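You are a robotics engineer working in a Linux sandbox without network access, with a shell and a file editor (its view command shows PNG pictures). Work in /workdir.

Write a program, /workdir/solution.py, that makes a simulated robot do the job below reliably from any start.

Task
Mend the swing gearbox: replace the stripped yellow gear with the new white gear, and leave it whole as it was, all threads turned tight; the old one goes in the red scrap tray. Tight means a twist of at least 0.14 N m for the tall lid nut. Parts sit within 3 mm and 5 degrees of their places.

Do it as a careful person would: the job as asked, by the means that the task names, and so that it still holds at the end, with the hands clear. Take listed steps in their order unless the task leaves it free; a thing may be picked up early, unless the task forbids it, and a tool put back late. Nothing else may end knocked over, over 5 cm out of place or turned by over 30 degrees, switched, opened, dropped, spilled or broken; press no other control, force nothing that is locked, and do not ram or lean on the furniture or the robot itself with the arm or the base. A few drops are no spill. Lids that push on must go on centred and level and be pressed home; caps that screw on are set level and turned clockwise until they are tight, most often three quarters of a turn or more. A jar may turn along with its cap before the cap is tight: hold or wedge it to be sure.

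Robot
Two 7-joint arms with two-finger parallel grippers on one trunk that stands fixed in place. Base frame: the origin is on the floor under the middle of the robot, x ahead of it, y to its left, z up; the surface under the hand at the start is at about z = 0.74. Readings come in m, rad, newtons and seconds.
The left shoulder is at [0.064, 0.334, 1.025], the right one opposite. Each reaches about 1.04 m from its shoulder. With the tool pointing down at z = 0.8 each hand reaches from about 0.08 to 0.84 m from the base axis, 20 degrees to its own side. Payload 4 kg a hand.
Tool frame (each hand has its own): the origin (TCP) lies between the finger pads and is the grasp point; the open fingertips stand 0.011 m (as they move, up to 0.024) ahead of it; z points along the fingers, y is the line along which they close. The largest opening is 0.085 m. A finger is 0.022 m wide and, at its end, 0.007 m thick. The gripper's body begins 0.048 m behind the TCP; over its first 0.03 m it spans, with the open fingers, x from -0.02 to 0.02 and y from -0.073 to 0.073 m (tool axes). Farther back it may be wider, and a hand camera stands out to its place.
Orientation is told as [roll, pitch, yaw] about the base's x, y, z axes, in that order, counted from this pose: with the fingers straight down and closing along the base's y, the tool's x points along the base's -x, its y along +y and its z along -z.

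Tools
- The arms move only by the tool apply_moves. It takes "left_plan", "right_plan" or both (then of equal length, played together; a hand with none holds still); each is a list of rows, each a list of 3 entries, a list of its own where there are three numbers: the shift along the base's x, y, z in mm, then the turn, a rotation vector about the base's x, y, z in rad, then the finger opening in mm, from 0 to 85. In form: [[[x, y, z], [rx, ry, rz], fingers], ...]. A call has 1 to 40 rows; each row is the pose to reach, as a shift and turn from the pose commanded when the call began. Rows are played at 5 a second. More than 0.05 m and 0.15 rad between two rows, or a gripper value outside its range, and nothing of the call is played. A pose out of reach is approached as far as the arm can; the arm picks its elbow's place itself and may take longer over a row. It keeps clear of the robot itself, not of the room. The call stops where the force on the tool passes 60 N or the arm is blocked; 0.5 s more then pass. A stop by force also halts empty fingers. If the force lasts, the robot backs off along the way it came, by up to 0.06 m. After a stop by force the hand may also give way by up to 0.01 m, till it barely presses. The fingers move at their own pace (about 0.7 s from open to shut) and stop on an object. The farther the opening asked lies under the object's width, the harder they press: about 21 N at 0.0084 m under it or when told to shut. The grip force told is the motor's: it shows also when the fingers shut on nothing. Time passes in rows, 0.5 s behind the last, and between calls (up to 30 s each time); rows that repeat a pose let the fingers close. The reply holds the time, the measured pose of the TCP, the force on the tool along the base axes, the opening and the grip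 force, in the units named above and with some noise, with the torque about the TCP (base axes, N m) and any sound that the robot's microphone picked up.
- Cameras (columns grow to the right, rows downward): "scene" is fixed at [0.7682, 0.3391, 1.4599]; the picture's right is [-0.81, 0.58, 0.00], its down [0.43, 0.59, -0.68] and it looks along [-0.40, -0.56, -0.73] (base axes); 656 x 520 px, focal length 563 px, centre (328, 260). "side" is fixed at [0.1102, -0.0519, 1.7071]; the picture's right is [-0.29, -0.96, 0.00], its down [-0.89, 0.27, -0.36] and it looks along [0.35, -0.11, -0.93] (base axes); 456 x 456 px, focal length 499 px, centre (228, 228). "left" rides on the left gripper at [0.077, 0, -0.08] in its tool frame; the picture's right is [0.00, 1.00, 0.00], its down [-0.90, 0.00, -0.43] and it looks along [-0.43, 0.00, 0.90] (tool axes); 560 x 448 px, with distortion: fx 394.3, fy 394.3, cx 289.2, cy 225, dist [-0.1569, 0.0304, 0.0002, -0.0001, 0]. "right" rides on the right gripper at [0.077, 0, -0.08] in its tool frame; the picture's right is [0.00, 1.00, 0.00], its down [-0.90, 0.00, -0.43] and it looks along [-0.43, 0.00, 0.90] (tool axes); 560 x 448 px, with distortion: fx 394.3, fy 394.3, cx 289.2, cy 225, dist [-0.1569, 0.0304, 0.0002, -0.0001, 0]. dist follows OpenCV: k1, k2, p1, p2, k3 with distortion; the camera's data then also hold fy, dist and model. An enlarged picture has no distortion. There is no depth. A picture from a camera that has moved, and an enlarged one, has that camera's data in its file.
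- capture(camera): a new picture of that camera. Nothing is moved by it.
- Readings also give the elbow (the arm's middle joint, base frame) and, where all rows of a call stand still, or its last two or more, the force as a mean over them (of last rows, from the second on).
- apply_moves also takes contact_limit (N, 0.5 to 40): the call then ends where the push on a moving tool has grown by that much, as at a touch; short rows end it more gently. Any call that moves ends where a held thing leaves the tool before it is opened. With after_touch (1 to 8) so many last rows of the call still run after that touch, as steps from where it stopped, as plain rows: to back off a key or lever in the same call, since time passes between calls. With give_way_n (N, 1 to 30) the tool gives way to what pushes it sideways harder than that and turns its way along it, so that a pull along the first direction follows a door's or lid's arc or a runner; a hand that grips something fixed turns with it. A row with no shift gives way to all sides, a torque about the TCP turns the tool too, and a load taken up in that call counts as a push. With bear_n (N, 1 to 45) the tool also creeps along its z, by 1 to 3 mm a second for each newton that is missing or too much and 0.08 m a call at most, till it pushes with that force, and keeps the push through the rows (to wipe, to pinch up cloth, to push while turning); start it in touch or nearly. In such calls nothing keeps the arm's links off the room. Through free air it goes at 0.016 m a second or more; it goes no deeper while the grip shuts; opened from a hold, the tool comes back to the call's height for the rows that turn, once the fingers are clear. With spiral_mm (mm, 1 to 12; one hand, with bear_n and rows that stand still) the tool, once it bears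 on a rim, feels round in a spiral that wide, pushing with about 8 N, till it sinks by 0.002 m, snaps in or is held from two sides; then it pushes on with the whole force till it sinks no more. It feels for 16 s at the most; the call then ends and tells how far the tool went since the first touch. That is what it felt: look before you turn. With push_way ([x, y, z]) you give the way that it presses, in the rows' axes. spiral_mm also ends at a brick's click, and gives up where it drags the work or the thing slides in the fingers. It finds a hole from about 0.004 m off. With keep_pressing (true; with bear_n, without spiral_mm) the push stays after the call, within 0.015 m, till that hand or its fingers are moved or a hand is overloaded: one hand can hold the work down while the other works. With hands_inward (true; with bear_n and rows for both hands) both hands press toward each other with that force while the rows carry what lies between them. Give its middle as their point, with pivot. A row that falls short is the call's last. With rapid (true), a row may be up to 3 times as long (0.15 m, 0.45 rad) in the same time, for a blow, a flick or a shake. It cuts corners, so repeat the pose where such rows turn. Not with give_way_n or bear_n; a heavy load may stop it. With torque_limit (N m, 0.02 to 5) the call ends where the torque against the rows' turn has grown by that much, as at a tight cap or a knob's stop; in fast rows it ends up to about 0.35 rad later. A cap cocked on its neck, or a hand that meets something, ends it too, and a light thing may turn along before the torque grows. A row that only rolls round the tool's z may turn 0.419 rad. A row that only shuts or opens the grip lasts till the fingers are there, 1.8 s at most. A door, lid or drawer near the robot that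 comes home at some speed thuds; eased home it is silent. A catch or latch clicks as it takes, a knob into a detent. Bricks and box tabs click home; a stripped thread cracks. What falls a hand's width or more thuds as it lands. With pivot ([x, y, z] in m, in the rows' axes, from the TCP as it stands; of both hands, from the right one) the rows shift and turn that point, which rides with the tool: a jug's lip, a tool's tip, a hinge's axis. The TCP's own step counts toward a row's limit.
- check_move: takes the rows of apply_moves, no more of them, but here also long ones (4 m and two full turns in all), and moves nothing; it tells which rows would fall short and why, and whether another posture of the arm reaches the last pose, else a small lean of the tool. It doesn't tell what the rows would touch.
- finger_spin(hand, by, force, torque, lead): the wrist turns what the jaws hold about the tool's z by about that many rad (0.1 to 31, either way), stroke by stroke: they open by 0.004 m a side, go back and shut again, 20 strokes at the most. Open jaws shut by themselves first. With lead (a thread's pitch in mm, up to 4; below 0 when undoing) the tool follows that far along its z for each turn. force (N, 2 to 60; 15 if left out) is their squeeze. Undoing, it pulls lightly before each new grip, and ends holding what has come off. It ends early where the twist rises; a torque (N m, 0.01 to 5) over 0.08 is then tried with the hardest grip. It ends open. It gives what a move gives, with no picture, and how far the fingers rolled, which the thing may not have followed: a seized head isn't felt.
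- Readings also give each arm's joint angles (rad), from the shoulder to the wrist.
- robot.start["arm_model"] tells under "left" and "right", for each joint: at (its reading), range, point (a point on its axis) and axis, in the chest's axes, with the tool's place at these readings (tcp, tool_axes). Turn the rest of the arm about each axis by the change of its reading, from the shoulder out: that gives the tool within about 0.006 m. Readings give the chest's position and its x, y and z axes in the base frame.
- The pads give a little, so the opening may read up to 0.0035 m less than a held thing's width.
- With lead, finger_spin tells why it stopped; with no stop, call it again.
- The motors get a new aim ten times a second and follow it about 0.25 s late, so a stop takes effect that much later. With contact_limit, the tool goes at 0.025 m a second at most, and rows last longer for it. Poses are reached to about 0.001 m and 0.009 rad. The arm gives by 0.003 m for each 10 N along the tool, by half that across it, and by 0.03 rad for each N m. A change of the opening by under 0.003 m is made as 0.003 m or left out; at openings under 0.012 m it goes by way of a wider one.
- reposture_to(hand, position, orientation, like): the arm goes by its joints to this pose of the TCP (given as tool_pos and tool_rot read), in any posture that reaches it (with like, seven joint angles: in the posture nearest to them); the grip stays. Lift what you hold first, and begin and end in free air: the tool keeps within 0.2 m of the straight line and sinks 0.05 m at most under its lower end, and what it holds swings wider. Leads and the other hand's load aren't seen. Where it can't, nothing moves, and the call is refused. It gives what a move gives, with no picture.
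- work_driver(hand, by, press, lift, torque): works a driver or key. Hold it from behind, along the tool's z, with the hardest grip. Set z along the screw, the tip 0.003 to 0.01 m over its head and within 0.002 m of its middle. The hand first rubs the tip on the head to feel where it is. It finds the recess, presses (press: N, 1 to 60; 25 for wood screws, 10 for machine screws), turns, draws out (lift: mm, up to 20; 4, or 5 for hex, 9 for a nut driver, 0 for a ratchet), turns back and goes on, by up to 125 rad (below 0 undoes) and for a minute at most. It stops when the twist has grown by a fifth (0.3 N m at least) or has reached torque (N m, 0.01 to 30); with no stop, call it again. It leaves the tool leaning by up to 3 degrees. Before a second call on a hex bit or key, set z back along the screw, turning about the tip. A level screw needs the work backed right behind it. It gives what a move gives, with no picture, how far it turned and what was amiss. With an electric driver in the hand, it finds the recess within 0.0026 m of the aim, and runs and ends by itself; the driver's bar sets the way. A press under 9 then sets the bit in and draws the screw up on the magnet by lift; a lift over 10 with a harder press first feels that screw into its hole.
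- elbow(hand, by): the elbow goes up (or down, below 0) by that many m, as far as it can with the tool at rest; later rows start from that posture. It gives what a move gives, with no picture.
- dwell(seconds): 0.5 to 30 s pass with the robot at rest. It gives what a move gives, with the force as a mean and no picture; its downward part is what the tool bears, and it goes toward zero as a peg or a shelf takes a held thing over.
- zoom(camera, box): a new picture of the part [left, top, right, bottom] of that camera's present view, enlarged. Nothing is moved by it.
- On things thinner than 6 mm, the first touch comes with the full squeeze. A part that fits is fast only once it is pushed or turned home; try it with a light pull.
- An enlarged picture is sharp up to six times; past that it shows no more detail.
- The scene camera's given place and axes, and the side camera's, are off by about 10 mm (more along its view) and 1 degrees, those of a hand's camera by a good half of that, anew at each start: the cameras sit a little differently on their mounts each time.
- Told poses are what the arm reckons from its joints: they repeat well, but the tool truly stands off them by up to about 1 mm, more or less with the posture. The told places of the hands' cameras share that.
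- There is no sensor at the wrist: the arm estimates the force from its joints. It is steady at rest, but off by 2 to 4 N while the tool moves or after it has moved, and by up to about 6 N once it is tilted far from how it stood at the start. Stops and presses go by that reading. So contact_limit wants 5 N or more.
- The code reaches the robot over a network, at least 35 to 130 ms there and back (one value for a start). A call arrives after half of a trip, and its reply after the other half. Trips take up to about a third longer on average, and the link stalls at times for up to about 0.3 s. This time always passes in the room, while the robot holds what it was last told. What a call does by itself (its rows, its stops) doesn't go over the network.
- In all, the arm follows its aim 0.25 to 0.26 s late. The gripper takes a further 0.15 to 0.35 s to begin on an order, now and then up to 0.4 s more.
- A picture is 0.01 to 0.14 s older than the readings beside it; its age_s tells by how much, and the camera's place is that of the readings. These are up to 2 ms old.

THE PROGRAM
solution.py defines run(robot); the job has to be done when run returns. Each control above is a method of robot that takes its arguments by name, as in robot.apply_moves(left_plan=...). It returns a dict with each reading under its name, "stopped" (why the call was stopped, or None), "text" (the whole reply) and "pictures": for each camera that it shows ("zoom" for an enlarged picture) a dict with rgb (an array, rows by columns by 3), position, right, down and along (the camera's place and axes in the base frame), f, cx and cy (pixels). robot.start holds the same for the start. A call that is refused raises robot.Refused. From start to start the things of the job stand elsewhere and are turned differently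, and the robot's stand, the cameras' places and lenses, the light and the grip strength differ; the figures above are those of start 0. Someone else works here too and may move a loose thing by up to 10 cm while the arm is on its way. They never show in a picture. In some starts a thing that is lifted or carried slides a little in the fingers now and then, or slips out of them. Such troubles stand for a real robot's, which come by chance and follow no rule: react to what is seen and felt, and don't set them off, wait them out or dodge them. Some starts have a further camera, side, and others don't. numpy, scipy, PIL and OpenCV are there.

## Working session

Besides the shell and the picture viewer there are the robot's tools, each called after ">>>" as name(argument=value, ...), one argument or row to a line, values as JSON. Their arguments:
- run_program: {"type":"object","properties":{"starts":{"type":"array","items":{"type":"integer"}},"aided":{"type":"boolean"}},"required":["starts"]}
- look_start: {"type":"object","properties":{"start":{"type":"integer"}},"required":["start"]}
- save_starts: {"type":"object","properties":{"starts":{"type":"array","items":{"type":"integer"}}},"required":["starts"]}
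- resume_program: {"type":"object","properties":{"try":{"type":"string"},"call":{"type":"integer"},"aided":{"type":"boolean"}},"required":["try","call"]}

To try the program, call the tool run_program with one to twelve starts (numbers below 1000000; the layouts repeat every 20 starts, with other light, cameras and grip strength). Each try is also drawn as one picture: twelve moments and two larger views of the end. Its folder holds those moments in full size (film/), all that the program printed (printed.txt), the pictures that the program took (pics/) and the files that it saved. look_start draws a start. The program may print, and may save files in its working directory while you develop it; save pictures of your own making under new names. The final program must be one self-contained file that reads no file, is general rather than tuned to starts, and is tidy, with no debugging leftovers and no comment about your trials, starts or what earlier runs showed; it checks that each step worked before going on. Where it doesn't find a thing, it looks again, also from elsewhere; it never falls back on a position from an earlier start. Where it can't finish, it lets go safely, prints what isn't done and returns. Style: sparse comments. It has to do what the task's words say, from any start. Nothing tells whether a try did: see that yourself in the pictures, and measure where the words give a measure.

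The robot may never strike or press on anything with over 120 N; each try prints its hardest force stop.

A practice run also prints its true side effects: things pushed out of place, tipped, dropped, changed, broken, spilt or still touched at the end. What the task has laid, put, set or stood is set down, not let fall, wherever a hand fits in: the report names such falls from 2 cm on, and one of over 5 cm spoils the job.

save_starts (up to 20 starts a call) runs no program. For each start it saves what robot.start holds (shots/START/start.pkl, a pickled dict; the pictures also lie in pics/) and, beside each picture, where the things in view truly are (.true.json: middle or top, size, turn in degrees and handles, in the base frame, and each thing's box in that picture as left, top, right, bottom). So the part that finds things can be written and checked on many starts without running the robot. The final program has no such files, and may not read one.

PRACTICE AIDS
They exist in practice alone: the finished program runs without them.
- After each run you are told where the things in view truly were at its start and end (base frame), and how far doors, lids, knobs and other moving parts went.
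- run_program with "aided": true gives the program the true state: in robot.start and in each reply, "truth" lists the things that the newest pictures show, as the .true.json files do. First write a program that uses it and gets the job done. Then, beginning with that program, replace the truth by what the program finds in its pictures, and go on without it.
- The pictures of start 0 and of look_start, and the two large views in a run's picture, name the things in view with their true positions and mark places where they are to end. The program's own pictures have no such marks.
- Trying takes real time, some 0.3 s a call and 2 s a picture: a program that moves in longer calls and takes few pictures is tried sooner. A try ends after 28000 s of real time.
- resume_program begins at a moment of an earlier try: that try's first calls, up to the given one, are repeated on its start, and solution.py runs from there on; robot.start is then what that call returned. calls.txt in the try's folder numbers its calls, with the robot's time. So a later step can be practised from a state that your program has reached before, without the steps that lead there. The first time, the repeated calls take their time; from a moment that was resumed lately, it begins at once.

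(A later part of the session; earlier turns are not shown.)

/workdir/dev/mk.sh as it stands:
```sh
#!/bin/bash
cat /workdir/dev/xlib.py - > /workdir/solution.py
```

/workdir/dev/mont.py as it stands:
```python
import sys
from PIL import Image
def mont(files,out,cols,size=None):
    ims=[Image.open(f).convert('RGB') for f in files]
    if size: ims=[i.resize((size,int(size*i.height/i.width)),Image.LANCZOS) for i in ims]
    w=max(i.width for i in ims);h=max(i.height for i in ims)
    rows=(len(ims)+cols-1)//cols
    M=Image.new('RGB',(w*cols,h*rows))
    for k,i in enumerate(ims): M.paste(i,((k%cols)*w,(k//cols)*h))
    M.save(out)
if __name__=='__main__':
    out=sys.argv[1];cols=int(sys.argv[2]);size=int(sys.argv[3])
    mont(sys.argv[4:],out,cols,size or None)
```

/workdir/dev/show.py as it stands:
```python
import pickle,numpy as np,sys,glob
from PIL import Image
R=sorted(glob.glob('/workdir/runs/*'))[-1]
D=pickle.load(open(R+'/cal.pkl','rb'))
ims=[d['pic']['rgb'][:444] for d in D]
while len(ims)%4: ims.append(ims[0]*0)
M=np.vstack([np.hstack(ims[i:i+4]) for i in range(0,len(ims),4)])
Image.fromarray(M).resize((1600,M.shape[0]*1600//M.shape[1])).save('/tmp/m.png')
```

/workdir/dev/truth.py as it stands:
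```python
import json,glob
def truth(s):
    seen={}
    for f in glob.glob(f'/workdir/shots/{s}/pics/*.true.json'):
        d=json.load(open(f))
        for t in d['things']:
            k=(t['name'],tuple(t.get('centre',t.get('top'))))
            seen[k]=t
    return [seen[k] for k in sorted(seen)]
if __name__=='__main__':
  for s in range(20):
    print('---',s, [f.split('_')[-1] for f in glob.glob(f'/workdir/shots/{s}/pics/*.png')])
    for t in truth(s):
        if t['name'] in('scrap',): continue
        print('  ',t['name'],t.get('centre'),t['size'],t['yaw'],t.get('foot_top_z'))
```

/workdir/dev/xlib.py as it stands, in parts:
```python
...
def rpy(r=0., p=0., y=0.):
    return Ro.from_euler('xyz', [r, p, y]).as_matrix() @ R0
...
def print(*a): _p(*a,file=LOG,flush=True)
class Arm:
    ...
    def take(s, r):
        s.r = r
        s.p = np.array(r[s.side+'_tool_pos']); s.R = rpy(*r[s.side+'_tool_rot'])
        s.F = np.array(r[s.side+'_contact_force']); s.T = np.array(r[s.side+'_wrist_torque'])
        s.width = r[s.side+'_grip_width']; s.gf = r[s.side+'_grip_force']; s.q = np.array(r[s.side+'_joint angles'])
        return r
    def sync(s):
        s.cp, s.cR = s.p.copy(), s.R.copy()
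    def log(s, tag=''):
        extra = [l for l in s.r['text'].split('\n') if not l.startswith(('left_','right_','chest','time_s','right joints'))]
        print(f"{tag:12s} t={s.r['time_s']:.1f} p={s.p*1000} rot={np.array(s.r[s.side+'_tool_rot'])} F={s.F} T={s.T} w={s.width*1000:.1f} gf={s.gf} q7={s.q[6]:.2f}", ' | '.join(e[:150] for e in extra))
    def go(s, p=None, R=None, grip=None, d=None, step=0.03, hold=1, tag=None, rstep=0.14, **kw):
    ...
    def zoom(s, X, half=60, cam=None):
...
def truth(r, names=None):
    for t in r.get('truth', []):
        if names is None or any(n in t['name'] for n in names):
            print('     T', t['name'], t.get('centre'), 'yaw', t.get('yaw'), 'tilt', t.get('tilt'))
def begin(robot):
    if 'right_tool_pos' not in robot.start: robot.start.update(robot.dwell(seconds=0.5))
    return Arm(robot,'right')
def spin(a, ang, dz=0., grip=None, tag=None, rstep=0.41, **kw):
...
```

>>> resume_program(
  try="runs/013_start0",
  call=146,
  aided=true,
)

```text
start 0: the program ran to its end; ended at 453 s after 34 calls; force stops 0; side effects: gb lid is still touched; picture: runs/015_start0/film.png
truly, at the start (base frame, m): new white gear middle [0.273, -0.125, 0.75], turned -86.0 degrees; gearbox lid middle [0.39, -0.157, 0.816], turned -90.0 degrees; tall lid nut middle [0.39, -0.108, 0.822], turned -90.0 degrees; tall lid nut middle [0.39, -0.206, 0.822], turned -90.0 degrees; blue swing knob middle [0.39, -0.15, 0.851], turned -90.0 degrees; scrap top [0.413, -0.335, 0.744], turned -109.0 degrees; red scrap tray middle [0.413, -0.335, 0.754], turned -109.0 degrees; table fan motor middle [0.439, -0.147, 0.795], turned -90.0 degrees; gearbox parts board middle [0.355, 0.035, 0.75], turned -90.0 degrees;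 gearbox leaflet middle [0.683, -0.016, 0.873], turned -89.0 degrees
truly, at the end (base frame, m): black crank gear middle [0.39, -0.177, 0.8], turned -90.0 degrees; new white gear middle [0.39, -0.151, 0.802], turned -86.0 degrees; gearbox lid middle [0.39, -0.157, 0.816], turned -90.0 degrees; tall lid nut middle [0.417, 0.076, 0.772], turned -100.0 degrees; tall lid nut middle [0.417, -0.008, 0.772], turned 92.0 degrees; blue swing knob middle [0.417, 0.035, 0.764], turned -108.0 degrees; stripped yellow gear middle [0.413, -0.335, 0.754], turned -78.0 degrees; scrap top [0.413, -0.335, 0.744], turned -109.0 degrees; table fan motor middle [0.439, -0.147, 0.795], turned -90.0 degrees; red scrap tray middle [0.413, -0.335, 0.754], turned -109.0 degrees; gearbox parts board middle [0.355, 0.034, 0.75], turned -90.0 degrees; gearbox leaflet middle [0.683, -0.016, 0.873], turned -89.0 degrees; red work shorts middle [0.437, 0.395, 0.767], its own corners (two of the hem, then the upper outer ends) [[0.48, 0.357, 0.741], [0.475, 0.484, 0.741], [0.477, 0.425, 0.753], [0.526, 0.395, 0.741]], the middle of its top edge [0.461, 0.536, 0.774], 24% lying open
```

```bash
cd /workdir; R=$(ls -d runs/* | tail -1); echo $R; cat $R/log.txt; tail -2 $R/calls.txt; python3 dev/show.py
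```

```text
runs/015_start0
touch disc   t=399.8 p=[ 273.3 -125.5  772.1] rot=[-0.002  0.002  1.571] F=[-0.7 -0.7 -0.2] T=[ 0.21 -0.17 -0.03] w=18.8 gf=0.0 q7=-2.00 stopped in row 7 (right hand): the force on the tool changed by as much as was asked; the commanded pose now lies on the row's line, as far along as t
grip         t=401.2 p=[ 273.3 -125.5  772.4] rot=[-0.002  0.002  1.571] F=[-1.  -1.  -0.3] T=[ 0.28 -0.16 -0.02] w=14.8 gf=20.8 q7=-2.00 
over         t=405.3 p=[ 391.3 -149.2  889. ] rot=[-0.002  0.002  1.571] F=[ 0.2  0.5 -1.3] T=[-0.1  -0.1  -0.14] w=14.8 gf=20.5 q7=-1.86 
     T new white gear [0.391, -0.149, 0.867] yaw -86.0 tilt 0
touch        t=407.1 p=[ 390.9 -149.3  883.3] rot=[-0.002  0.003  1.571] F=[-0.1 -0.5 -0.7] T=[ 0.13 -0.01  0.04] w=14.8 gf=21.3 q7=-1.85 stopped in row 5 (right hand): the force on the tool changed by as much as was asked; the commanded pose now lies on the row's line, as far along as t
spiral       t=413.3 p=[ 390.1 -150.9  824.4] rot=[-0.002  0.007  1.571] F=[ 0.   1.3 -0.7] T=[ 0.01 -0.01 -0.04] w=14.8 gf=20.7 q7=-1.78 the right tool went since the first touch: [-0.0006, -0.0009, -0.0579] | stopped in row 4 (right hand): it sank and bears again, or is held from two sides; the commanded pose is now the measured one
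['chest position: [0.0001, 0.0001, 1.0249]', 'chest axes: [[1.0, 0.0, 0.0], [0.0, 1.0, 0.0], [0.0, 0.0, 1.0]]', 'stopped in row 4 (right hand): it sank and bears again, or is held from two sides; the commanded pose is now the measured one']
     T new white gear [0.39, -0.151, 0.802] yaw -86.0 tilt 0
slide        t=414.8 p=[ 390.2 -150.9  824.4] rot=[-0.002  0.007  1.571] F=[-0.1  1.   0.1] T=[ 0.   -0.05 -0.04] w=14.8 gf=21.5 q7=-1.78 stopped in row 3 (right hand): the force on the tool changed by as much as was asked; the commanded pose now lies on the row's line, as far along as t
     T black crank gear [0.39, -0.177, 0.8] yaw -90.0 tilt 0
     T new white gear [0.39, -0.151, 0.802] yaw -86.0 tilt 0
     T black crank gear [0.39, -0.177, 0.8] yaw -90.0 tilt 0
     T new white gear [0.39, -0.151, 0.802] yaw -86.0 tilt 0
spring       t=433.8 p=[ 390.9 -150.1  837.6] rot=[-0.002  0.007  1.571] F=[-0.3  1.5 -2.9] T=[-0.11 -0.02  0.02] w=14.0 gf=10.3 q7=-1.80 stopped in row 14 (right hand): the force on the tool changed by as much as was asked; the commanded pose now lies on the row's line, as far along as 
     T clutch spring [0.39, -0.15, 0.818] yaw -90.0 tilt 0
     T gearbox lid [0.345, 0.034, 0.77] yaw -90.0 tilt 0
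     T tall lid nut [0.417, 0.076, 0.772] yaw -100.0 tilt 0
     T tall lid nut [0.417, -0.008, 0.772] yaw 92.0 tilt 0
lid          t=453.2 p=[ 390.4 -156.9  831.4] rot=[-0.002  0.007  1.571] F=[-0.6  0.1 -0.9] T=[ 0.11 -0.19  0.05] w=45.9 gf=20.7 q7=-1.77 stopped in row 24 (right hand): the force on the tool changed by as much as was asked; the commanded pose now lies on the row's line, as far along as 
     T gearbox lid [0.39, -0.157, 0.816] yaw -90.0 tilt 0
179 453.2 s apply_moves
180 453.4 s capture
```

View /tmp/m.png

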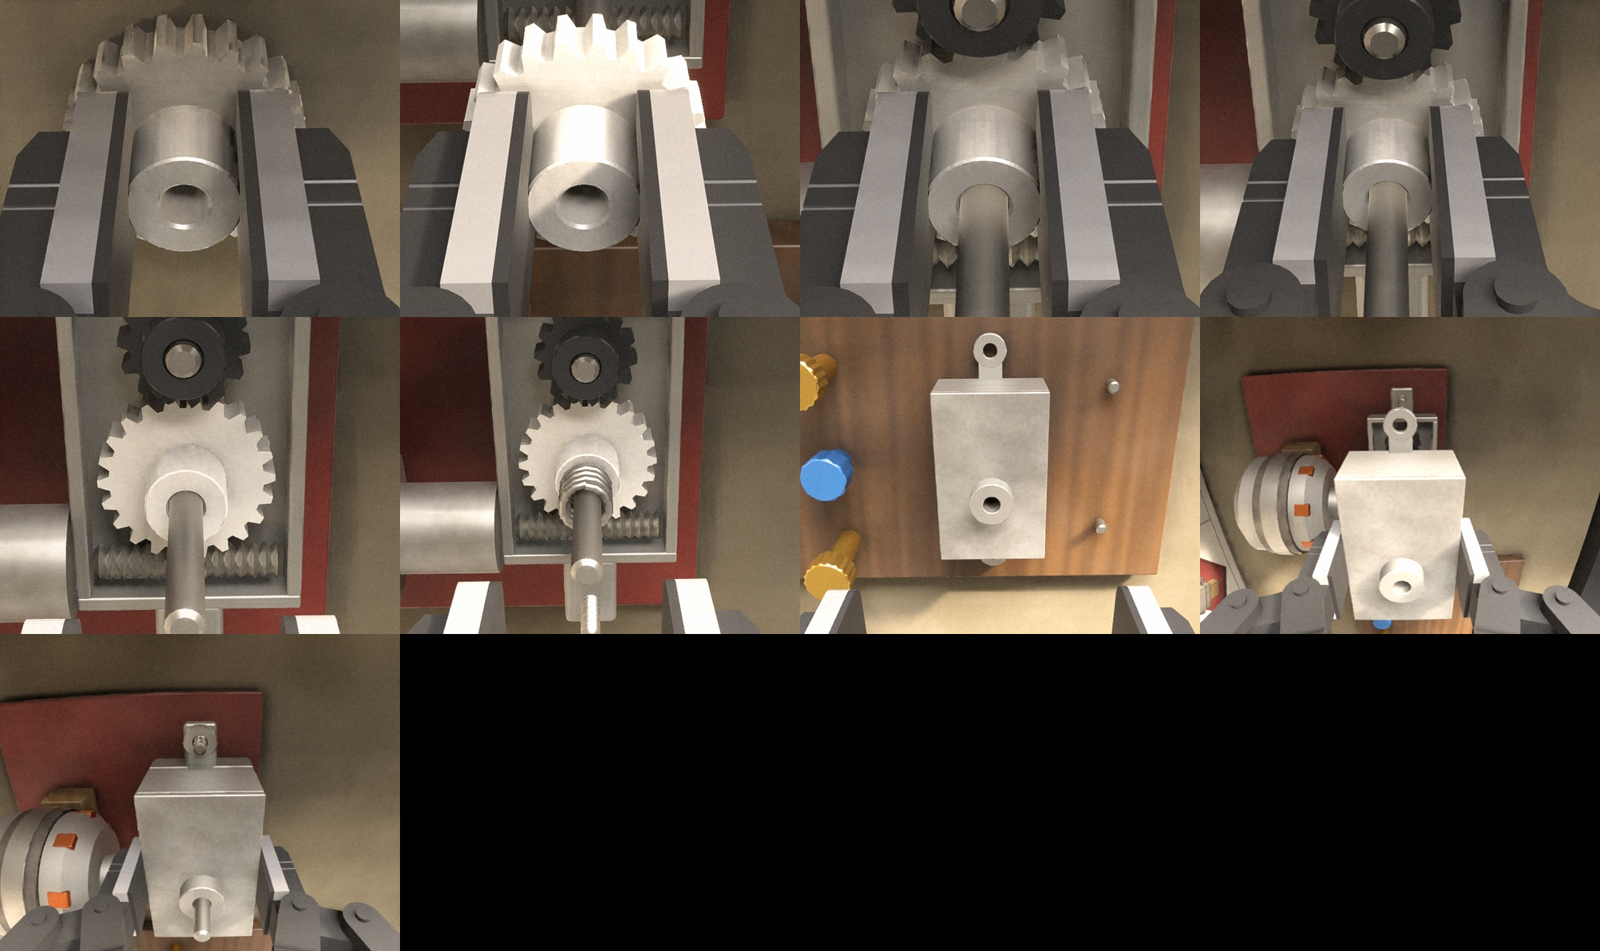

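```bash
cd /workdir; dev/mk.sh <<'E'
def run(robot):
    a=begin(robot)
    data=[]
    def shot(X=None,half=100):
        r=robot.capture(camera='right') if X is None else a.zoom(X,half)
        data.append(dict(p=a.p,R=a.R,q=a.q,pic=list(r['pictures'].values())[0],w=a.width)); return r
    def tr(): truth(robot.zoom(camera='scene',box=[300,190,400,270]),['nut','gearbox lid'])
    R=rpy(0,0,np.pi/2)
    a.go(grip=62); a.go(d=[0,0,0.06],R=R); shot(np.array([0.39,-0.157,0.81]),170)
    for P,N,off in (([0.417,-0.0075],[0.39,-0.206],[0,0]),([0.417,0.0765],[0.39,-0.108],[0.001,0.001])):
        a.go(P+[0.9],R,grip=32); a.go(P+[0.82]); a.go(P+[0.806],step=0.007); a.go(grip=0,tag='grip'); a.go(P+[0.9])
        a.go(N+[0.9]); spin(a,3.3); a.go(list(np.add(N,off))+[0.875],hold=2,tag='over'); shot(a.p-[0,0,0.04],90)
        a.go(d=[0,0,-0.022],step=0.002,contact_limit=5,tag='touch'); tr()
        if a.p[2]>0.863:
            a.go(bear_n=6,spiral_mm=3,hold=3,tag='spiral'); tr()
        if off[0]==0:
            for i in range(8):
                spin(a,-5.0,dz=-0.00064,tag='on',torque_limit=0.2); st=a.r['stopped']
                if i in(0,4,5): tr()
                if st: a.take(robot.dwell(seconds=1)); a.log('dwell')
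                a.go(grip=30,hold=0,tag='open' if st else None)
                if st: a.take(robot.dwell(seconds=1)); a.log('dwell'); tr(); break
                spin(a,5.0); a.go(grip=0,hold=0)
            a.go(grip=0,tag='regrip')
            for i in range(8):
                spin(a,-0.04,tag='more')
            tr(); a.go(grip=30,tag='open'); a.go(d=[0,0,0.04]); spin(a,-np.angle(np.exp(1j*(a.r['right_tool_rot'][2]-np.pi/2)))); a.go(R=R,tag='back')
        else:
            a.take(robot.finger_spin(hand='right',by=31,force=20,lead=0.8,torque=0.2)); a.sync(); a.log('spin'); tr()
    pickle.dump(data,open('cal.pkl','wb'))
E
```

```text
(no output)
```

>>> resume_program(
  try="runs/015_start0",
  call=179,
  aided=true,
)

```text
start 0: the program ran to its end; ended at 639 s after 71 calls; force stops 0; side effects: none; picture: runs/016_start0/film.png
truly, at the start (base frame, m): new white gear middle [0.273, -0.125, 0.75], turned -86.0 degrees; gearbox lid middle [0.39, -0.157, 0.816], turned -90.0 degrees; tall lid nut middle [0.39, -0.108, 0.822], turned -90.0 degrees; tall lid nut middle [0.39, -0.206, 0.822], turned -90.0 degrees; blue swing knob middle [0.39, -0.15, 0.851], turned -90.0 degrees; scrap top [0.413, -0.335, 0.744], turned -109.0 degrees; red scrap tray middle [0.413, -0.335, 0.754], turned -109.0 degrees; table fan motor middle [0.439, -0.147, 0.795], turned -90.0 degrees; gearbox parts board middle [0.355, 0.035, 0.75], turned -90.0 degrees; gearbox leaflet middle [0.683, -0.016, 0.873], turned -89.0 degrees
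truly, at the end (base frame, m): new white gear middle [0.39, -0.149, 0.802], turned -86.0 degrees; clutch spring middle [0.39, -0.149, 0.818], turned -78.0 degrees; gearbox lid middle [0.39, -0.156, 0.816], turned -91.0 degrees; tall lid nut middle [0.39, -0.107, 0.823], turned 155.0 degrees; tall lid nut middle [0.389, -0.205, 0.822], turned -111.0 degrees; blue swing knob middle [0.416, 0.034, 0.764], turned -108.0 degrees; stripped yellow gear middle [0.413, -0.335, 0.754], turned -78.0 degrees; scrap top [0.413, -0.335, 0.744], turned -109.0 degrees; table fan motor middle [0.439, -0.147, 0.795], turned -90.0 degrees; gearbox parts board middle [0.354, 0.034, 0.75], turned -90.0 degrees; red scrap tray middle [0.413, -0.335, 0.754], turned -109.0 degrees; gearbox leaflet middle [0.683, -0.016, 0.873], turned -89.0 degrees; red work shorts middle [0.437, 0.395, 0.767], its own corners (two of the hem, then the upper outer ends) [[0.48, 0.357, 0.741], [0.475, 0.484, 0.741], [0.477, 0.425, 0.753], [0.526, 0.395, 0.741]], the middle of its top edge [0.461, 0.536, 0.774], 24% lying open
```

```bash
cd /workdir; R=$(ls -d runs/* | tail -1); echo $R; cat $R/log.txt | grep -v "0.417"; tail -2 $R/calls.txt; python3 dev/show.py
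```

```text
runs/016_start0
grip         t=462.5 p=[417.2  -7.6 806.1] rot=[ 0.002 -0.002  1.569] F=[0.5 0.2 0.7] T=[-0.05 -0.02  0.1 ] w=19.9 gf=20.2 q7=-2.02 
over         t=470.8 p=[ 390.3 -206.1  875.1] rot=[-0.002 -0.004 -1.414] F=[-0.2 -0.1 -1.4] T=[ 0.13 -0.09 -0.04] w=19.9 gf=20.8 q7=0.33 
touch        t=473.5 p=[ 390.3 -206.5  859.3] rot=[ 0.    -0.004 -1.414] F=[-1.1  0.8  0.8] T=[ 0.04 -0.29  0.07] w=19.9 gf=20.8 q7=0.31 stopped in row 10 (right hand): the force on the tool changed by as much as was asked; the commanded pose now lies on the row's line, as far along as 
     T gearbox lid [0.39, -0.157, 0.816] yaw -90.0 tilt 0
     T tall lid nut [0.39, -0.206, 0.825] yaw -79.0 tilt 0
on           t=477.9 p=[ 389.8 -205.9  858.7] rot=[ 0.002 -0.004 -0.124] F=[-3.2 -0.6 -1.6] T=[ 0.   -0.15 -0.01] w=19.9 gf=20.7 q7=-2.46 
     T gearbox lid [0.39, -0.156, 0.816] yaw -90.0 tilt 0
     T tall lid nut [0.389, -0.206, 0.825] yaw -4.0 tilt 0
on           t=489.1 p=[ 389.9 -205.7  857.8] rot=[ 0.003 -0.005 -0.133] F=[-7.3 -1.4 -1.5] T=[ 0.09 -0.49 -0.01] w=19.3 gf=20.9 q7=-2.44 
on           t=501.0 p=[ 390.3 -205.8  857.3] rot=[ 0.004 -0.004 -0.131] F=[-1.9  0.7 -1.1] T=[-0.07 -0.21 -0.12] w=19.9 gf=21.2 q7=-2.44 
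on           t=512.1 p=[ 389.7 -205.8  856.6] rot=[ 0.    -0.005 -0.133] F=[-5.6 -0.5 -1.6] T=[-0.21 -0.09 -0.02] w=19.3 gf=20.7 q7=-2.48 
on           t=525.3 p=[ 390.3 -206.   856. ] rot=[ 0.002 -0.002 -0.127] F=[-3.4  2.  -1.7] T=[-0.34 -0.25 -0.01] w=19.9 gf=21.0 q7=-2.47 
     T gearbox lid [0.39, -0.157, 0.816] yaw -90.0 tilt 0
     T tall lid nut [0.39, -0.206, 0.822] yaw -68.0 tilt 0
on           t=533.6 p=[ 389.9 -206.4  855.5] rot=[-0.009 -0.009 -2.142] F=[-0.5 -0.1  0.7] T=[-0.39 -0.15 -0.27] w=19.6 gf=20.4 q7=0.04 stopped in row 3 (right hand): the torque grew by the amount asked; the commanded pose is now the measured one
     T gearbox lid [0.39, -0.157, 0.816] yaw -90.0 tilt 0
     T tall lid nut [0.39, -0.206, 0.822] yaw -109.0 tilt 0
dwell        t=535.4 p=[ 389.9 -206.4  855.5] rot=[-0.009 -0.009 -2.135] F=[-1.3 -0.6  0.8] T=[-0.4  -0.1  -0.15] w=19.6 gf=20.9 q7=0.04 
open         t=536.7 p=[ 390.1 -205.6  855.7] rot=[-0.016 -0.007 -2.128] F=[0.3 0.9 0.4] T=[-0.13 -0.05 -0.1 ] w=30.5 gf=0.1 q7=0.05 
dwell        t=538.4 p=[ 390.  -205.8  855.7] rot=[-0.016 -0.007 -2.128] F=[0.3 0.9 0.4] T=[-0.11 -0.08 -0.1 ] w=30.5 gf=0.1 q7=0.05 
     T gearbox lid [0.39, -0.157, 0.816] yaw -90.0 tilt 0
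     T tall lid nut [0.39, -0.206, 0.822] yaw -109.0 tilt 0
regrip       t=539.9 p=[ 390.1 -205.9  855.7] rot=[-0.016 -0.007 -2.128] F=[0.6 0.5 0.6] T=[-0.11 -0.06 -0.05] w=19.6 gf=20.6 q7=0.05 
more         t=540.8 p=[ 390.1 -205.8  855.7] rot=[-0.016 -0.007 -2.167] F=[ 0.3  0.9 -0.2] T=[-0.14 -0.11  0.12] w=19.3 gf=20.9 q7=0.02 
more         t=541.6 p=[ 390.  -206.   855.7] rot=[-0.014 -0.005 -2.204] F=[-0.5  0.8  0.1] T=[-0.12 -0.18  0.06] w=19.6 gf=21.1 q7=-0.01 
more         t=542.5 p=[ 390.1 -205.9  855.7] rot=[-0.015 -0.005 -2.244] F=[ 0.3  0.8 -0.6] T=[-0.19 -0.02  0.09] w=19.6 gf=20.9 q7=-0.04 
more         t=543.3 p=[ 390.2 -205.7  855.7] rot=[-0.012 -0.004 -2.283] F=[ 1.   1.4 -0.4] T=[-0.2  -0.01  0.04] w=19.6 gf=20.5 q7=-0.07 
more         t=544.1 p=[ 390.2 -205.7  855.7] rot=[-0.01  -0.009 -2.327] F=[-0.1  2.1 -0.6] T=[-0.24  0.    0.08] w=19.6 gf=20.7 q7=-0.10 
more         t=545.0 p=[ 390.3 -205.6  855.7] rot=[-0.011 -0.007 -2.366] F=[ 0.1  2.4 -0.8] T=[-0.24 -0.04  0.22] w=19.9 gf=20.4 q7=-0.13 
more         t=545.9 p=[ 390.2 -205.7  855.6] rot=[-0.011 -0.007 -2.403] F=[-0.5  1.4 -0.8] T=[-0.19 -0.15  0.23] w=19.9 gf=21.1 q7=-0.16 
more         t=546.7 p=[ 390.3 -205.6  855.6] rot=[-0.011 -0.007 -2.443] F=[ 0.3  0.9 -0.4] T=[-0.06  0.    0.16] w=19.9 gf=21.0 q7=-0.19 
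     T gearbox lid [0.39, -0.157, 0.816] yaw -90.0 tilt 0
     T tall lid nut [0.39, -0.206, 0.822] yaw -111.0 tilt 0
open         t=548.3 p=[ 390.2 -205.6  855.6] rot=[-0.011 -0.007 -2.445] F=[-0.1  1.  -0.4] T=[-0.06  0.    0.03] w=30.0 gf=0.1 q7=-0.19 
back         t=552.8 p=[ 390.6 -206.2  895.9] rot=[-0.002  0.005  1.581] F=[-1.2  1.6 -1.5] T=[-0.2  -0.16 -0.13] w=29.7 gf=0.0 q7=-1.45 
grip         t=559.8 p=[417.   77.1 806. ] rot=[-0.003  0.002  1.583] F=[-1.2 -0.3 -1. ] T=[ 0.11 -0.17  0.22] w=19.6 gf=20.6 q7=-1.90 
over         t=568.0 p=[ 391.3 -106.3  875.2] rot=[-0.005  0.007 -1.403] F=[ 0.6 -0.1 -2.6] T=[ 0.07 -0.02 -0.05] w=19.6 gf=21.1 q7=0.25 
touch        t=570.0 p=[ 391.2 -107.2  867.6] rot=[-0.007  0.007 -1.403] F=[-0.4 -0.5 -2.1] T=[ 0.09 -0.06  0.03] w=19.6 gf=20.5 q7=0.24 stopped in row 6 (right hand): the force on the tool changed by as much as was asked; the commanded pose now lies on the row's line, as far along as t
     T gearbox lid [0.39, -0.157, 0.816] yaw -90.0 tilt 0
     T tall lid nut [0.391, -0.106, 0.834] yaw 89.0 tilt 0
     T tall lid nut [0.39, -0.206, 0.822] yaw -111.0 tilt 0
spiral       t=573.5 p=[ 390.3 -108.   859.2] rot=[-0.009  0.005 -1.404] F=[ 0.6  0.2 -0.1] T=[0.09 0.09 0.02] w=19.6 gf=20.5 q7=0.23 the right tool went since the first touch: [-0.001, -0.0008, -0.0077] | stopped in row 4 (right hand): it sank and bears again, or is held from two sides; the commanded pose is now the measured one
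     T gearbox lid [0.39, -0.156, 0.816] yaw -91.0 tilt 0
     T tall lid nut [0.39, -0.107, 0.825] yaw 87.0 tilt 0
     T tall lid nut [0.389, -0.205, 0.822] yaw -112.0 tilt 0
spin         t=638.7 p=[ 390.8 -107.5  857.5] rot=[ 0.014  0.006 -0.185] F=[-1.2  0.9  0.4] T=[-0.04 -0.22 -0.01] w=29.7 gf=0.1 q7=-3.06 fingers rolled: 17.628 | strokes: 6
     T gearbox lid [0.39, -0.156, 0.816] yaw -91.0 tilt 0
     T tall lid nut [0.39, -0.107, 0.823] yaw 155.0 tilt 0
     T tall lid nut [0.389, -0.205, 0.822] yaw -111.0 tilt 0
249 638.7 s finger_spin
250 638.8 s zoom
```

```bash
cd /workdir; sed -i 's/e\[:150\]/e[:110]/' dev/xlib.py; dev/mk.sh <<'E'
def run(robot):
    a=begin(robot)
    def tr():
        r=robot.zoom(camera='scene',box=[300,190,400,270]); print('    ',[(t['name'][-4:],t['centre'],t['yaw']) for t in r['truth'] if t['name'] in('tall lid nut','gearbox lid','blue swing knob') and t['centre'][1]>-0.19 and t['centre'][1]<0])
    a.go([0.3903,-0.1075,0.8575],rpy(0,0,-0.185)); spin(a,4.5); a.go(grip=0); spin(a,-4.0,dz=-0.0005); tr()
    a.go(grip=30); spin(a,4.0); a.go(grip=0); spin(a,-4.0,dz=-0.0005); tr(); a.go(grip=30); spin(a,4.0)
    for tq in (0.1,0.14,0.2,0.3,0.6):
        a.take(robot.finger_spin(hand='right',by=4,force=20,lead=0.8,torque=tq)); a.sync(); a.log('spin'+str(tq)); print([l for l in a.r['text'].split('\n') if l.startswith('stop')]); tr()
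    a.go(grip=0)
    for i in range(6):
        spin(a,-0.15); t=a.T[2]; a.take(robot.dwell(seconds=0.5)); print('slip',t,a.T[2])
    tr()
    a.go(grip=30,tag='open'); a.go(d=[0,0,0.04]); 
    a.take(robot.reposture_to(hand='right', position=[0.39,-0.1,0.92], orientation=[0,0,np.pi/2], like=[0.5,0.3,0,1.8,0,1.0,-2.0])); a.sync()
    R=rpy(0,0,np.pi/2); P=[0.4163,0.0342]; S=[0.39,-0.1493]
    a.go(P+[0.9],R,grip=32); a.go(P+[0.80]); a.go(P+[0.787],step=0.007); a.go(grip=0,tag='grip'); a.go(P+[0.9])
    a.go(S+[0.9]); a.go(S+[0.890],hold=2); tr()
    a.go(S+[0.87],step=0.002,contact_limit=5,tag='touch'); tr()
    a.go(bear_n=15,spiral_mm=3,hold=3,tag='spiral'); tr()
    a.go(d=[0,0,-0.008],step=0.001,contact_limit=20,tag='push'); tr()
    a.go(grip=32); a.go(d=[0,0,0.04]); tr()
E
```

```text
(no output)
```

>>> resume_program(
  try="runs/016_start0",
  call=249,
  aided=true,
)

```text
start 0: the program ran to its end; ended at 786 s after 56 calls; force stops 0; side effects: none; picture: runs/017_start0/film.png
truly, at the start (base frame, m): new white gear middle [0.273, -0.125, 0.75], turned -86.0 degrees; gearbox lid middle [0.39, -0.157, 0.816], turned -90.0 degrees; tall lid nut middle [0.39, -0.108, 0.822], turned -90.0 degrees; tall lid nut middle [0.39, -0.206, 0.822], turned -90.0 degrees; blue swing knob middle [0.39, -0.15, 0.851], turned -90.0 degrees; scrap top [0.413, -0.335, 0.744], turned -109.0 degrees; red scrap tray middle [0.413, -0.335, 0.754], turned -109.0 degrees; table fan motor middle [0.439, -0.147, 0.795], turned -90.0 degrees; gearbox parts board middle [0.355, 0.035, 0.75], turned -90.0 degrees; gearbox leaflet middle [0.683, -0.016, 0.873], turned -89.0 degrees
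truly, at the end (base frame, m): new white gear middle [0.389, -0.15, 0.802], turned -86.0 degrees; gearbox lid middle [0.389, -0.156, 0.816], turned -90.0 degrees; tall lid nut middle [0.389, -0.108, 0.822], turned 54.0 degrees; tall lid nut middle [0.389, -0.206, 0.822], turned -111.0 degrees; blue swing knob middle [0.389, -0.15, 0.851], turned -107.0 degrees; stripped yellow gear middle [0.413, -0.335, 0.754], turned -78.0 degrees; scrap top [0.413, -0.335, 0.744], turned -109.0 degrees; table fan motor middle [0.438, -0.147, 0.795], turned -90.0 degrees; red scrap tray middle [0.413, -0.335, 0.754], turned -109.0 degrees; gearbox parts board middle [0.354, 0.034, 0.75], turned -90.0 degrees; gearbox leaflet middle [0.683, -0.016, 0.873], turned -89.0 degrees; red work shorts middle [0.437, 0.395, 0.767], its own corners (two of the hem, then the upper outer ends) [[0.48, 0.357, 0.741], [0.475, 0.484, 0.741], [0.477, 0.425, 0.753], [0.526, 0.395, 0.741]], the middle of its top edge [0.461, 0.536, 0.774], 24% lying open
```

```bash
cd /workdir; R=$(ls -d runs/* | tail -1); echo $R; cat $R/log.txt; tail -2 $R/calls.txt
```

```text
runs/017_start0
     [(' lid', [0.389, -0.156, 0.816], -90.0), (' nut', [0.389, -0.108, 0.822], -74.0)]
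     [(' lid', [0.389, -0.156, 0.816], -90.0), (' nut', [0.389, -0.108, 0.822], 67.0)]
spin0.1      t=676.9 p=[ 389.2 -107.2  856.6] rot=[ 0.     0.    -2.241] F=[-0.9  0.7 -0.5] T=[-0.12 -0.29 -0.01] w=30.5 gf=0.1 q7=-0.56 fingers rolled: 0.017 | strokes: 2 | stopped: the twist at the wrist rose to the torque asked for
['stopped: the twist at the wrist rose to the torque asked for']
     [(' lid', [0.389, -0.156, 0.816], -90.0), (' nut', [0.389, -0.108, 0.822], 67.0)]
spin0.14     t=688.3 p=[ 389.  -107.5  856.7] rot=[-0.002 -0.002 -2.3  ] F=[-1.3  1.6  0.8] T=[-0.16 -0.19 -0.08] w=29.7 gf=0.0 q7=-0.59 fingers rolled: 0.035 | strokes: 2 | stopped: the twist at the wrist rose to the torque asked for
['stopped: the twist at the wrist rose to the torque asked for']
     [(' lid', [0.389, -0.156, 0.816], -90.0), (' nut', [0.389, -0.108, 0.822], 64.0)]
spin0.2      t=700.4 p=[ 389.  -107.5  856.8] rot=[-0.002 -0.005 -2.405] F=[-2.2  0.  -0.9] T=[ 0.01 -0.46 -0.05] w=29.7 gf=0.1 q7=-0.66 fingers rolled: 0.035 | strokes: 2 | stopped: the twist at the wrist rose to the torque asked for
['stopped: the twist at the wrist rose to the torque asked for']
     [(' lid', [0.389, -0.156, 0.816], -90.0), (' nut', [0.389, -0.108, 0.822], 60.0)]
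spin0.3      t=713.5 p=[ 388.7 -107.3  856.7] rot=[ 0.    0.   -0.12] F=[ 1.3 -1.4 -2.2] T=[ 0.2  0.1 -0.1] w=29.7 gf=0.1 q7=-3.06 fingers rolled: 3.997 | strokes: 2
[]
     [(' lid', [0.389, -0.156, 0.816], -90.0), (' nut', [0.389, -0.108, 0.822], 57.0)]
spin0.6      t=742.7 p=[ 388.7 -107.8  857.5] rot=[ 0.002 -0.005  2.171] F=[ 0.1  1.8 -1.5] T=[-0.1  -0.01 -0.08] w=30.5 gf=0.0 q7=-1.26 fingers rolled: 3.997 | strokes: 3
[]
     [(' lid', [0.389, -0.156, 0.816], -90.0), (' nut', [0.389, -0.108, 0.822], 55.0)]
slip 0.15 0.09
slip 0.01 -0.02
slip 0.05 -0.1
slip 0.12 0.03
slip 0.07 0.0
slip 0.0 -0.02
     [(' lid', [0.389, -0.156, 0.816], -90.0), (' nut', [0.389, -0.108, 0.822], 54.0)]
open         t=758.7 p=[ 389.5 -107.4  857.5] rot=[ 0.009 -0.007  1.267] F=[-1.5  1.2 -0.7] T=[-0.07 -0.3  -0.07] w=30.5 gf=0.0 q7=-1.99 
grip         t=768.9 p=[415.8  33.9 786.7] rot=[0.002 0.002 1.571] F=[ 0.5  0.4 -0.9] T=[-0.01  0.04  0.1 ] w=19.6 gf=20.8 q7=-2.30 
     [(' lid', [0.389, -0.156, 0.816], -90.0), (' nut', [0.389, -0.108, 0.822], 54.0), ('knob', [0.389, -0.149, 0.868], -107.0)]
touch        t=775.9 p=[ 389.6 -149.5  883.4] rot=[0.002 0.002 1.571] F=[ 0.2 -0.3  0. ] T=[0.02 0.05 0.12] w=19.6 gf=20.9 q7=-2.01 stopped in row 6 (right hand): the force on the tool changed by as much as was asked; the commanded pose now l
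     [(' lid', [0.389, -0.156, 0.816], -90.0), (' nut', [0.389, -0.108, 0.822], 54.0), ('knob', [0.389, -0.149, 0.862], -107.0)]
spiral       t=779.8 p=[ 388.9 -149.7  873.5] rot=[-0.007 -0.001  1.569] F=[-0.4  1.7 -1.1] T=[-0.05 -0.22  0.06] w=19.6 gf=20.8 q7=-2.01 the right tool went since the first touch: [-0.0006, -0.0003, -0.0103] | heard: snap | stopped in row 4 (right hand): it sank and bears again, or is held from two sides; the commanded pose is now t
     [(' lid', [0.389, -0.156, 0.816], -90.0), (' nut', [0.389, -0.108, 0.822], 54.0), ('knob', [0.389, -0.15, 0.851], -107.0)]
push         t=782.5 p=[ 388.9 -149.7  873.4] rot=[-0.007 -0.001  1.569] F=[-4.3 -1.  17. ] T=[-0.13 -0.1   0.09] w=19.6 gf=20.2 q7=-2.01 
     [(' lid', [0.389, -0.156, 0.816], -90.0), (' nut', [0.389, -0.108, 0.822], 54.0), ('knob', [0.389, -0.149, 0.851], -107.0)]
     [(' lid', [0.389, -0.156, 0.816], -90.0), (' nut', [0.389, -0.108, 0.822], 54.0), ('knob', [0.389, -0.15, 0.851], -107.0)]
304 785.7 s apply_moves
305 785.8 s zoom
```

```bash
cd /workdir
dev/mk.sh <<'E'
def run(robot):
    T={t['name']:t for t in robot.start['truth']}
    l=Arm(robot,'left'); l.go([0.28,0.50,1.13],step=0.045)
    a = Arm(robot, 'right')
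    data=[]
    def shot(tag,X=None,half=100):
        r=robot.capture(camera='right') if X is None else a.zoom(X,half)
        for t in r['truth']: T[t['name']]=t
        data.append(dict(tag=tag,p=a.p,R=a.R,q=a.q,pic=list(r['pictures'].values())[0],w=a.width)); a.log(tag); return r
    def aim(C,yaw,tilt,dist,roll=0):
        R=Ro.from_euler('z',yaw).as_matrix()@rpy(roll,tilt,0)
        return np.array(C)-R@[-0.43,0,0.903]*dist-R@[0.077,0,-0.0805],R
    h=np.pi/2
    p,R=aim([0.39,-0.30,0.74],h,0.35,0.44)
    a.take(robot.reposture_to(hand='right', position=list(p), orientation=[0,0.35,h], like=[0.1,0.2,0,1.6,0,1.2,-1.7])); a.sync(); a.cp=p; a.cR=R; print(a.q)
    shot('survey')
    a.go(*aim([0.39,0.04,0.74],h,0.35,0.44),step=0.045,hold=2); shot('survey')
    C=np.array(T['gearbox lid']['centre'])+[0,0,0.014]
    for yaw,tilt,roll in [(h,0,0),(h+0.8,0.4,0),(2*h,-0.15,0),(2*h+0.8,0.0,0.3),(3*h,0.4,0),(3*h+0.9,0,0)]:
        a.go(*aim(C,yaw,tilt,0.19,roll),step=0.045,hold=2); shot('cal')
    a.go(d=[0,0,0.03]); spin(a,-2.0)
    G=np.array(T['new white gear']['centre'])
    a.go(*aim(G,2*h,0.3,0.25),step=0.045,hold=2); shot('gear',G,70)
    a.go(*aim(G,h,0.3,0.25),step=0.045,hold=2); shot('gear',G,70)
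    a.go(*aim(T['gearbox parts board']['centre'],h,0.2,0.26),step=0.045,hold=2); shot('board')
    a.go(*aim(T['red scrap tray']['centre'],h,0.2,0.26),step=0.045,hold=2); shot('tray')
    pickle.dump((data,T),open('cal.pkl','wb'))
E
```

```text
(no output)
```

>>> run_program(
  starts=[1,7],
  aided=true,
)

```text
start 1: the program ran to its end; ended at 46 s after 27 calls; force stops 0; side effects: none; picture: runs/018_start1/film.png
truly, at the start (base frame, m): new white gear middle [0.489, 0.003, 0.757], turned 14.0 degrees; gearbox lid middle [0.39, -0.157, 0.816], turned -90.0 degrees; tall lid nut middle [0.39, -0.108, 0.822], turned -90.0 degrees; tall lid nut middle [0.39, -0.206, 0.822], turned -90.0 degrees; blue swing knob middle [0.39, -0.15, 0.851], turned -90.0 degrees; scrap top [0.461, -0.374, 0.744], turned -56.0 degrees; red scrap tray middle [0.461, -0.374, 0.754], turned -56.0 degrees; table fan motor middle [0.439, -0.147, 0.795], turned -90.0 degrees; gearbox parts board middle [0.445, 0.107, 0.75], turned -115.0 degrees; gearbox leaflet middle [0.725, -0.2, 0.873], turned -90.0 degrees
truly, at the end (base frame, m): new white gear middle [0.489, 0.003, 0.757], turned 14.0 degrees; gearbox lid middle [0.39, -0.157, 0.816], turned -90.0 degrees; tall lid nut middle [0.39, -0.108, 0.822], turned -90.0 degrees; tall lid nut middle [0.39, -0.206, 0.822], turned -90.0 degrees; blue swing knob middle [0.39, -0.15, 0.851], turned -90.0 degrees; scrap top [0.461, -0.374, 0.744], turned -56.0 degrees; red scrap tray middle [0.461, -0.374, 0.754], turned -56.0 degrees; table fan motor middle [0.439, -0.147, 0.795], turned -90.0 degrees; gearbox leaflet middle [0.725, -0.2, 0.873], turned -90.0 degrees; red work shorts middle [0.437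, 0.395, 0.767], its own corners (two of the hem, then the upper outer ends) [[0.48, 0.357, 0.741], [0.475, 0.484, 0.741], [0.477, 0.425, 0.753], [0.526, 0.395, 0.741]], the middle of its top edge [0.461, 0.536, 0.774], 24% lying open

start 7: the program ran to its end; ended at 41 s after 27 calls; force stops 0; side effects: none; picture: runs/018_start7/film.png
truly, at the start (base frame, m): new white gear middle [0.311, -0.121, 0.75], turned -99.0 degrees; gearbox lid middle [0.39, -0.157, 0.816], turned -90.0 degrees; tall lid nut middle [0.39, -0.108, 0.822], turned -90.0 degrees; tall lid nut middle [0.39, -0.206, 0.822], turned -90.0 degrees; blue swing knob middle [0.39, -0.15, 0.851], turned -90.0 degrees; scrap top [0.396, -0.326, 0.744], turned -127.0 degrees; red scrap tray middle [0.396, -0.326, 0.754], turned -127.0 degrees; gearbox leaflet middle [0.731, -0.103, 0.873], turned -92.0 degrees; table fan motor middle [0.439, -0.147, 0.795], turned -90.0 degrees; gearbox parts board middle [0.355, 0.035, 0.75], turned -90.0 degrees
truly, at the end (base frame, m): new white gear middle [0.311, -0.121, 0.75], turned -99.0 degrees; gearbox lid middle [0.39, -0.157, 0.816], turned -90.0 degrees; tall lid nut middle [0.39, -0.108, 0.822], turned -90.0 degrees; tall lid nut middle [0.39, -0.206, 0.822], turned -90.0 degrees; blue swing knob middle [0.39, -0.15, 0.851], turned -90.0 degrees; scrap top [0.396, -0.326, 0.744], turned -127.0 degrees; red scrap tray middle [0.396, -0.326, 0.754], turned -127.0 degrees; table fan motor middle [0.439, -0.147, 0.795], turned -90.0 degrees; gearbox parts board middle [0.355, 0.035, 0.75], turned -90.0 degrees; gearbox leaflet middle [0.731, -0.103, 0.873], turned -92.0 degrees; red work shorts middle [0.437, 0.395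, 0.767], its own corners (two of the hem, then the upper outer ends) [[0.48, 0.357, 0.741], [0.475, 0.484, 0.741], [0.478, 0.425, 0.753], [0.526, 0.395, 0.741]], the middle of its top edge [0.461, 0.536, 0.774], 24% lying open
```

```bash
cd /workdir; R=$(ls -d runs/* | tail -1); echo $R; cut -c1-90 $R/log.txt; python3 - <<E
import pickle,numpy as np
from PIL import Image
D,T=pickle.load(open('$R/cal.pkl','rb'))
ims=[d['pic']['rgb'][:444] for d in D]
M=np.vstack([np.hstack(ims[i:i+4]) for i in range(0,12,4)])
Image.fromarray(M).resize((1500,M.shape[0]*1500//M.shape[1])).save('/tmp/m.png')
E
```

```text
runs/018_start7
[ 0.449  0.124  0.058  1.689  0.319  1.471 -2.018]
survey       t=8.7 p=[ 390.1 -297.1 1076.1] rot=[-0.002  0.353  1.569] F=[-0.6  0.  -0.5] 
survey       t=11.4 p=[ 389.8   42.9 1075.8] rot=[-0.002  0.353  1.567] F=[-1.4  1.   0. ]
cal          t=13.8 p=[ 389.7 -162.   921.5] rot=[0.002 0.003 1.573] F=[ 0.5  1.  -0.4] T=
cal          t=16.4 p=[ 367.2 -135.   915.4] rot=[0.002 0.398 2.374] F=[-0.9  1.3 -0.7] T=
cal          t=19.0 p=[ 408.2 -157.4  919.6] rot=[-0.002 -0.147 -3.138] F=[0.4 0.8 0.2] T=
cal          t=21.5 p=[ 373.4 -134.7  917.5] rot=[ 0.3    0.    -2.342] F=[-0.6 -0.2 -0.3]
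cal          t=24.6 p=[ 388.7 -184.3  918. ] rot=[ 0.023  0.363 -1.6  ] F=[ 1.6  0.8 -0.9]
cal          t=27.2 p=[ 386.2 -154.3  923.3] rot=[ 0.035 -0.037 -0.698] F=[ 1.4  0.9 -0.1]
gear         t=32.5 p=[ 296.9 -121.2  900.4] rot=[0.026 0.262 3.112] F=[0.  0.9 0. ] T=[-0
gear         t=36.0 p=[ 311.  -107.2  899.8] rot=[0.023 0.264 1.543] F=[0.4 0.9 0. ] T=[-0
board        t=38.0 p=[354.8  31.4 910. ] rot=[0.029 0.166 1.544] F=[-0.5  0.8  0. ] T=[-0
tray         t=40.9 p=[ 395.6 -330.   913.7] rot=[0.028 0.164 1.543] F=[-1.   0.9 -0.5] T=
```

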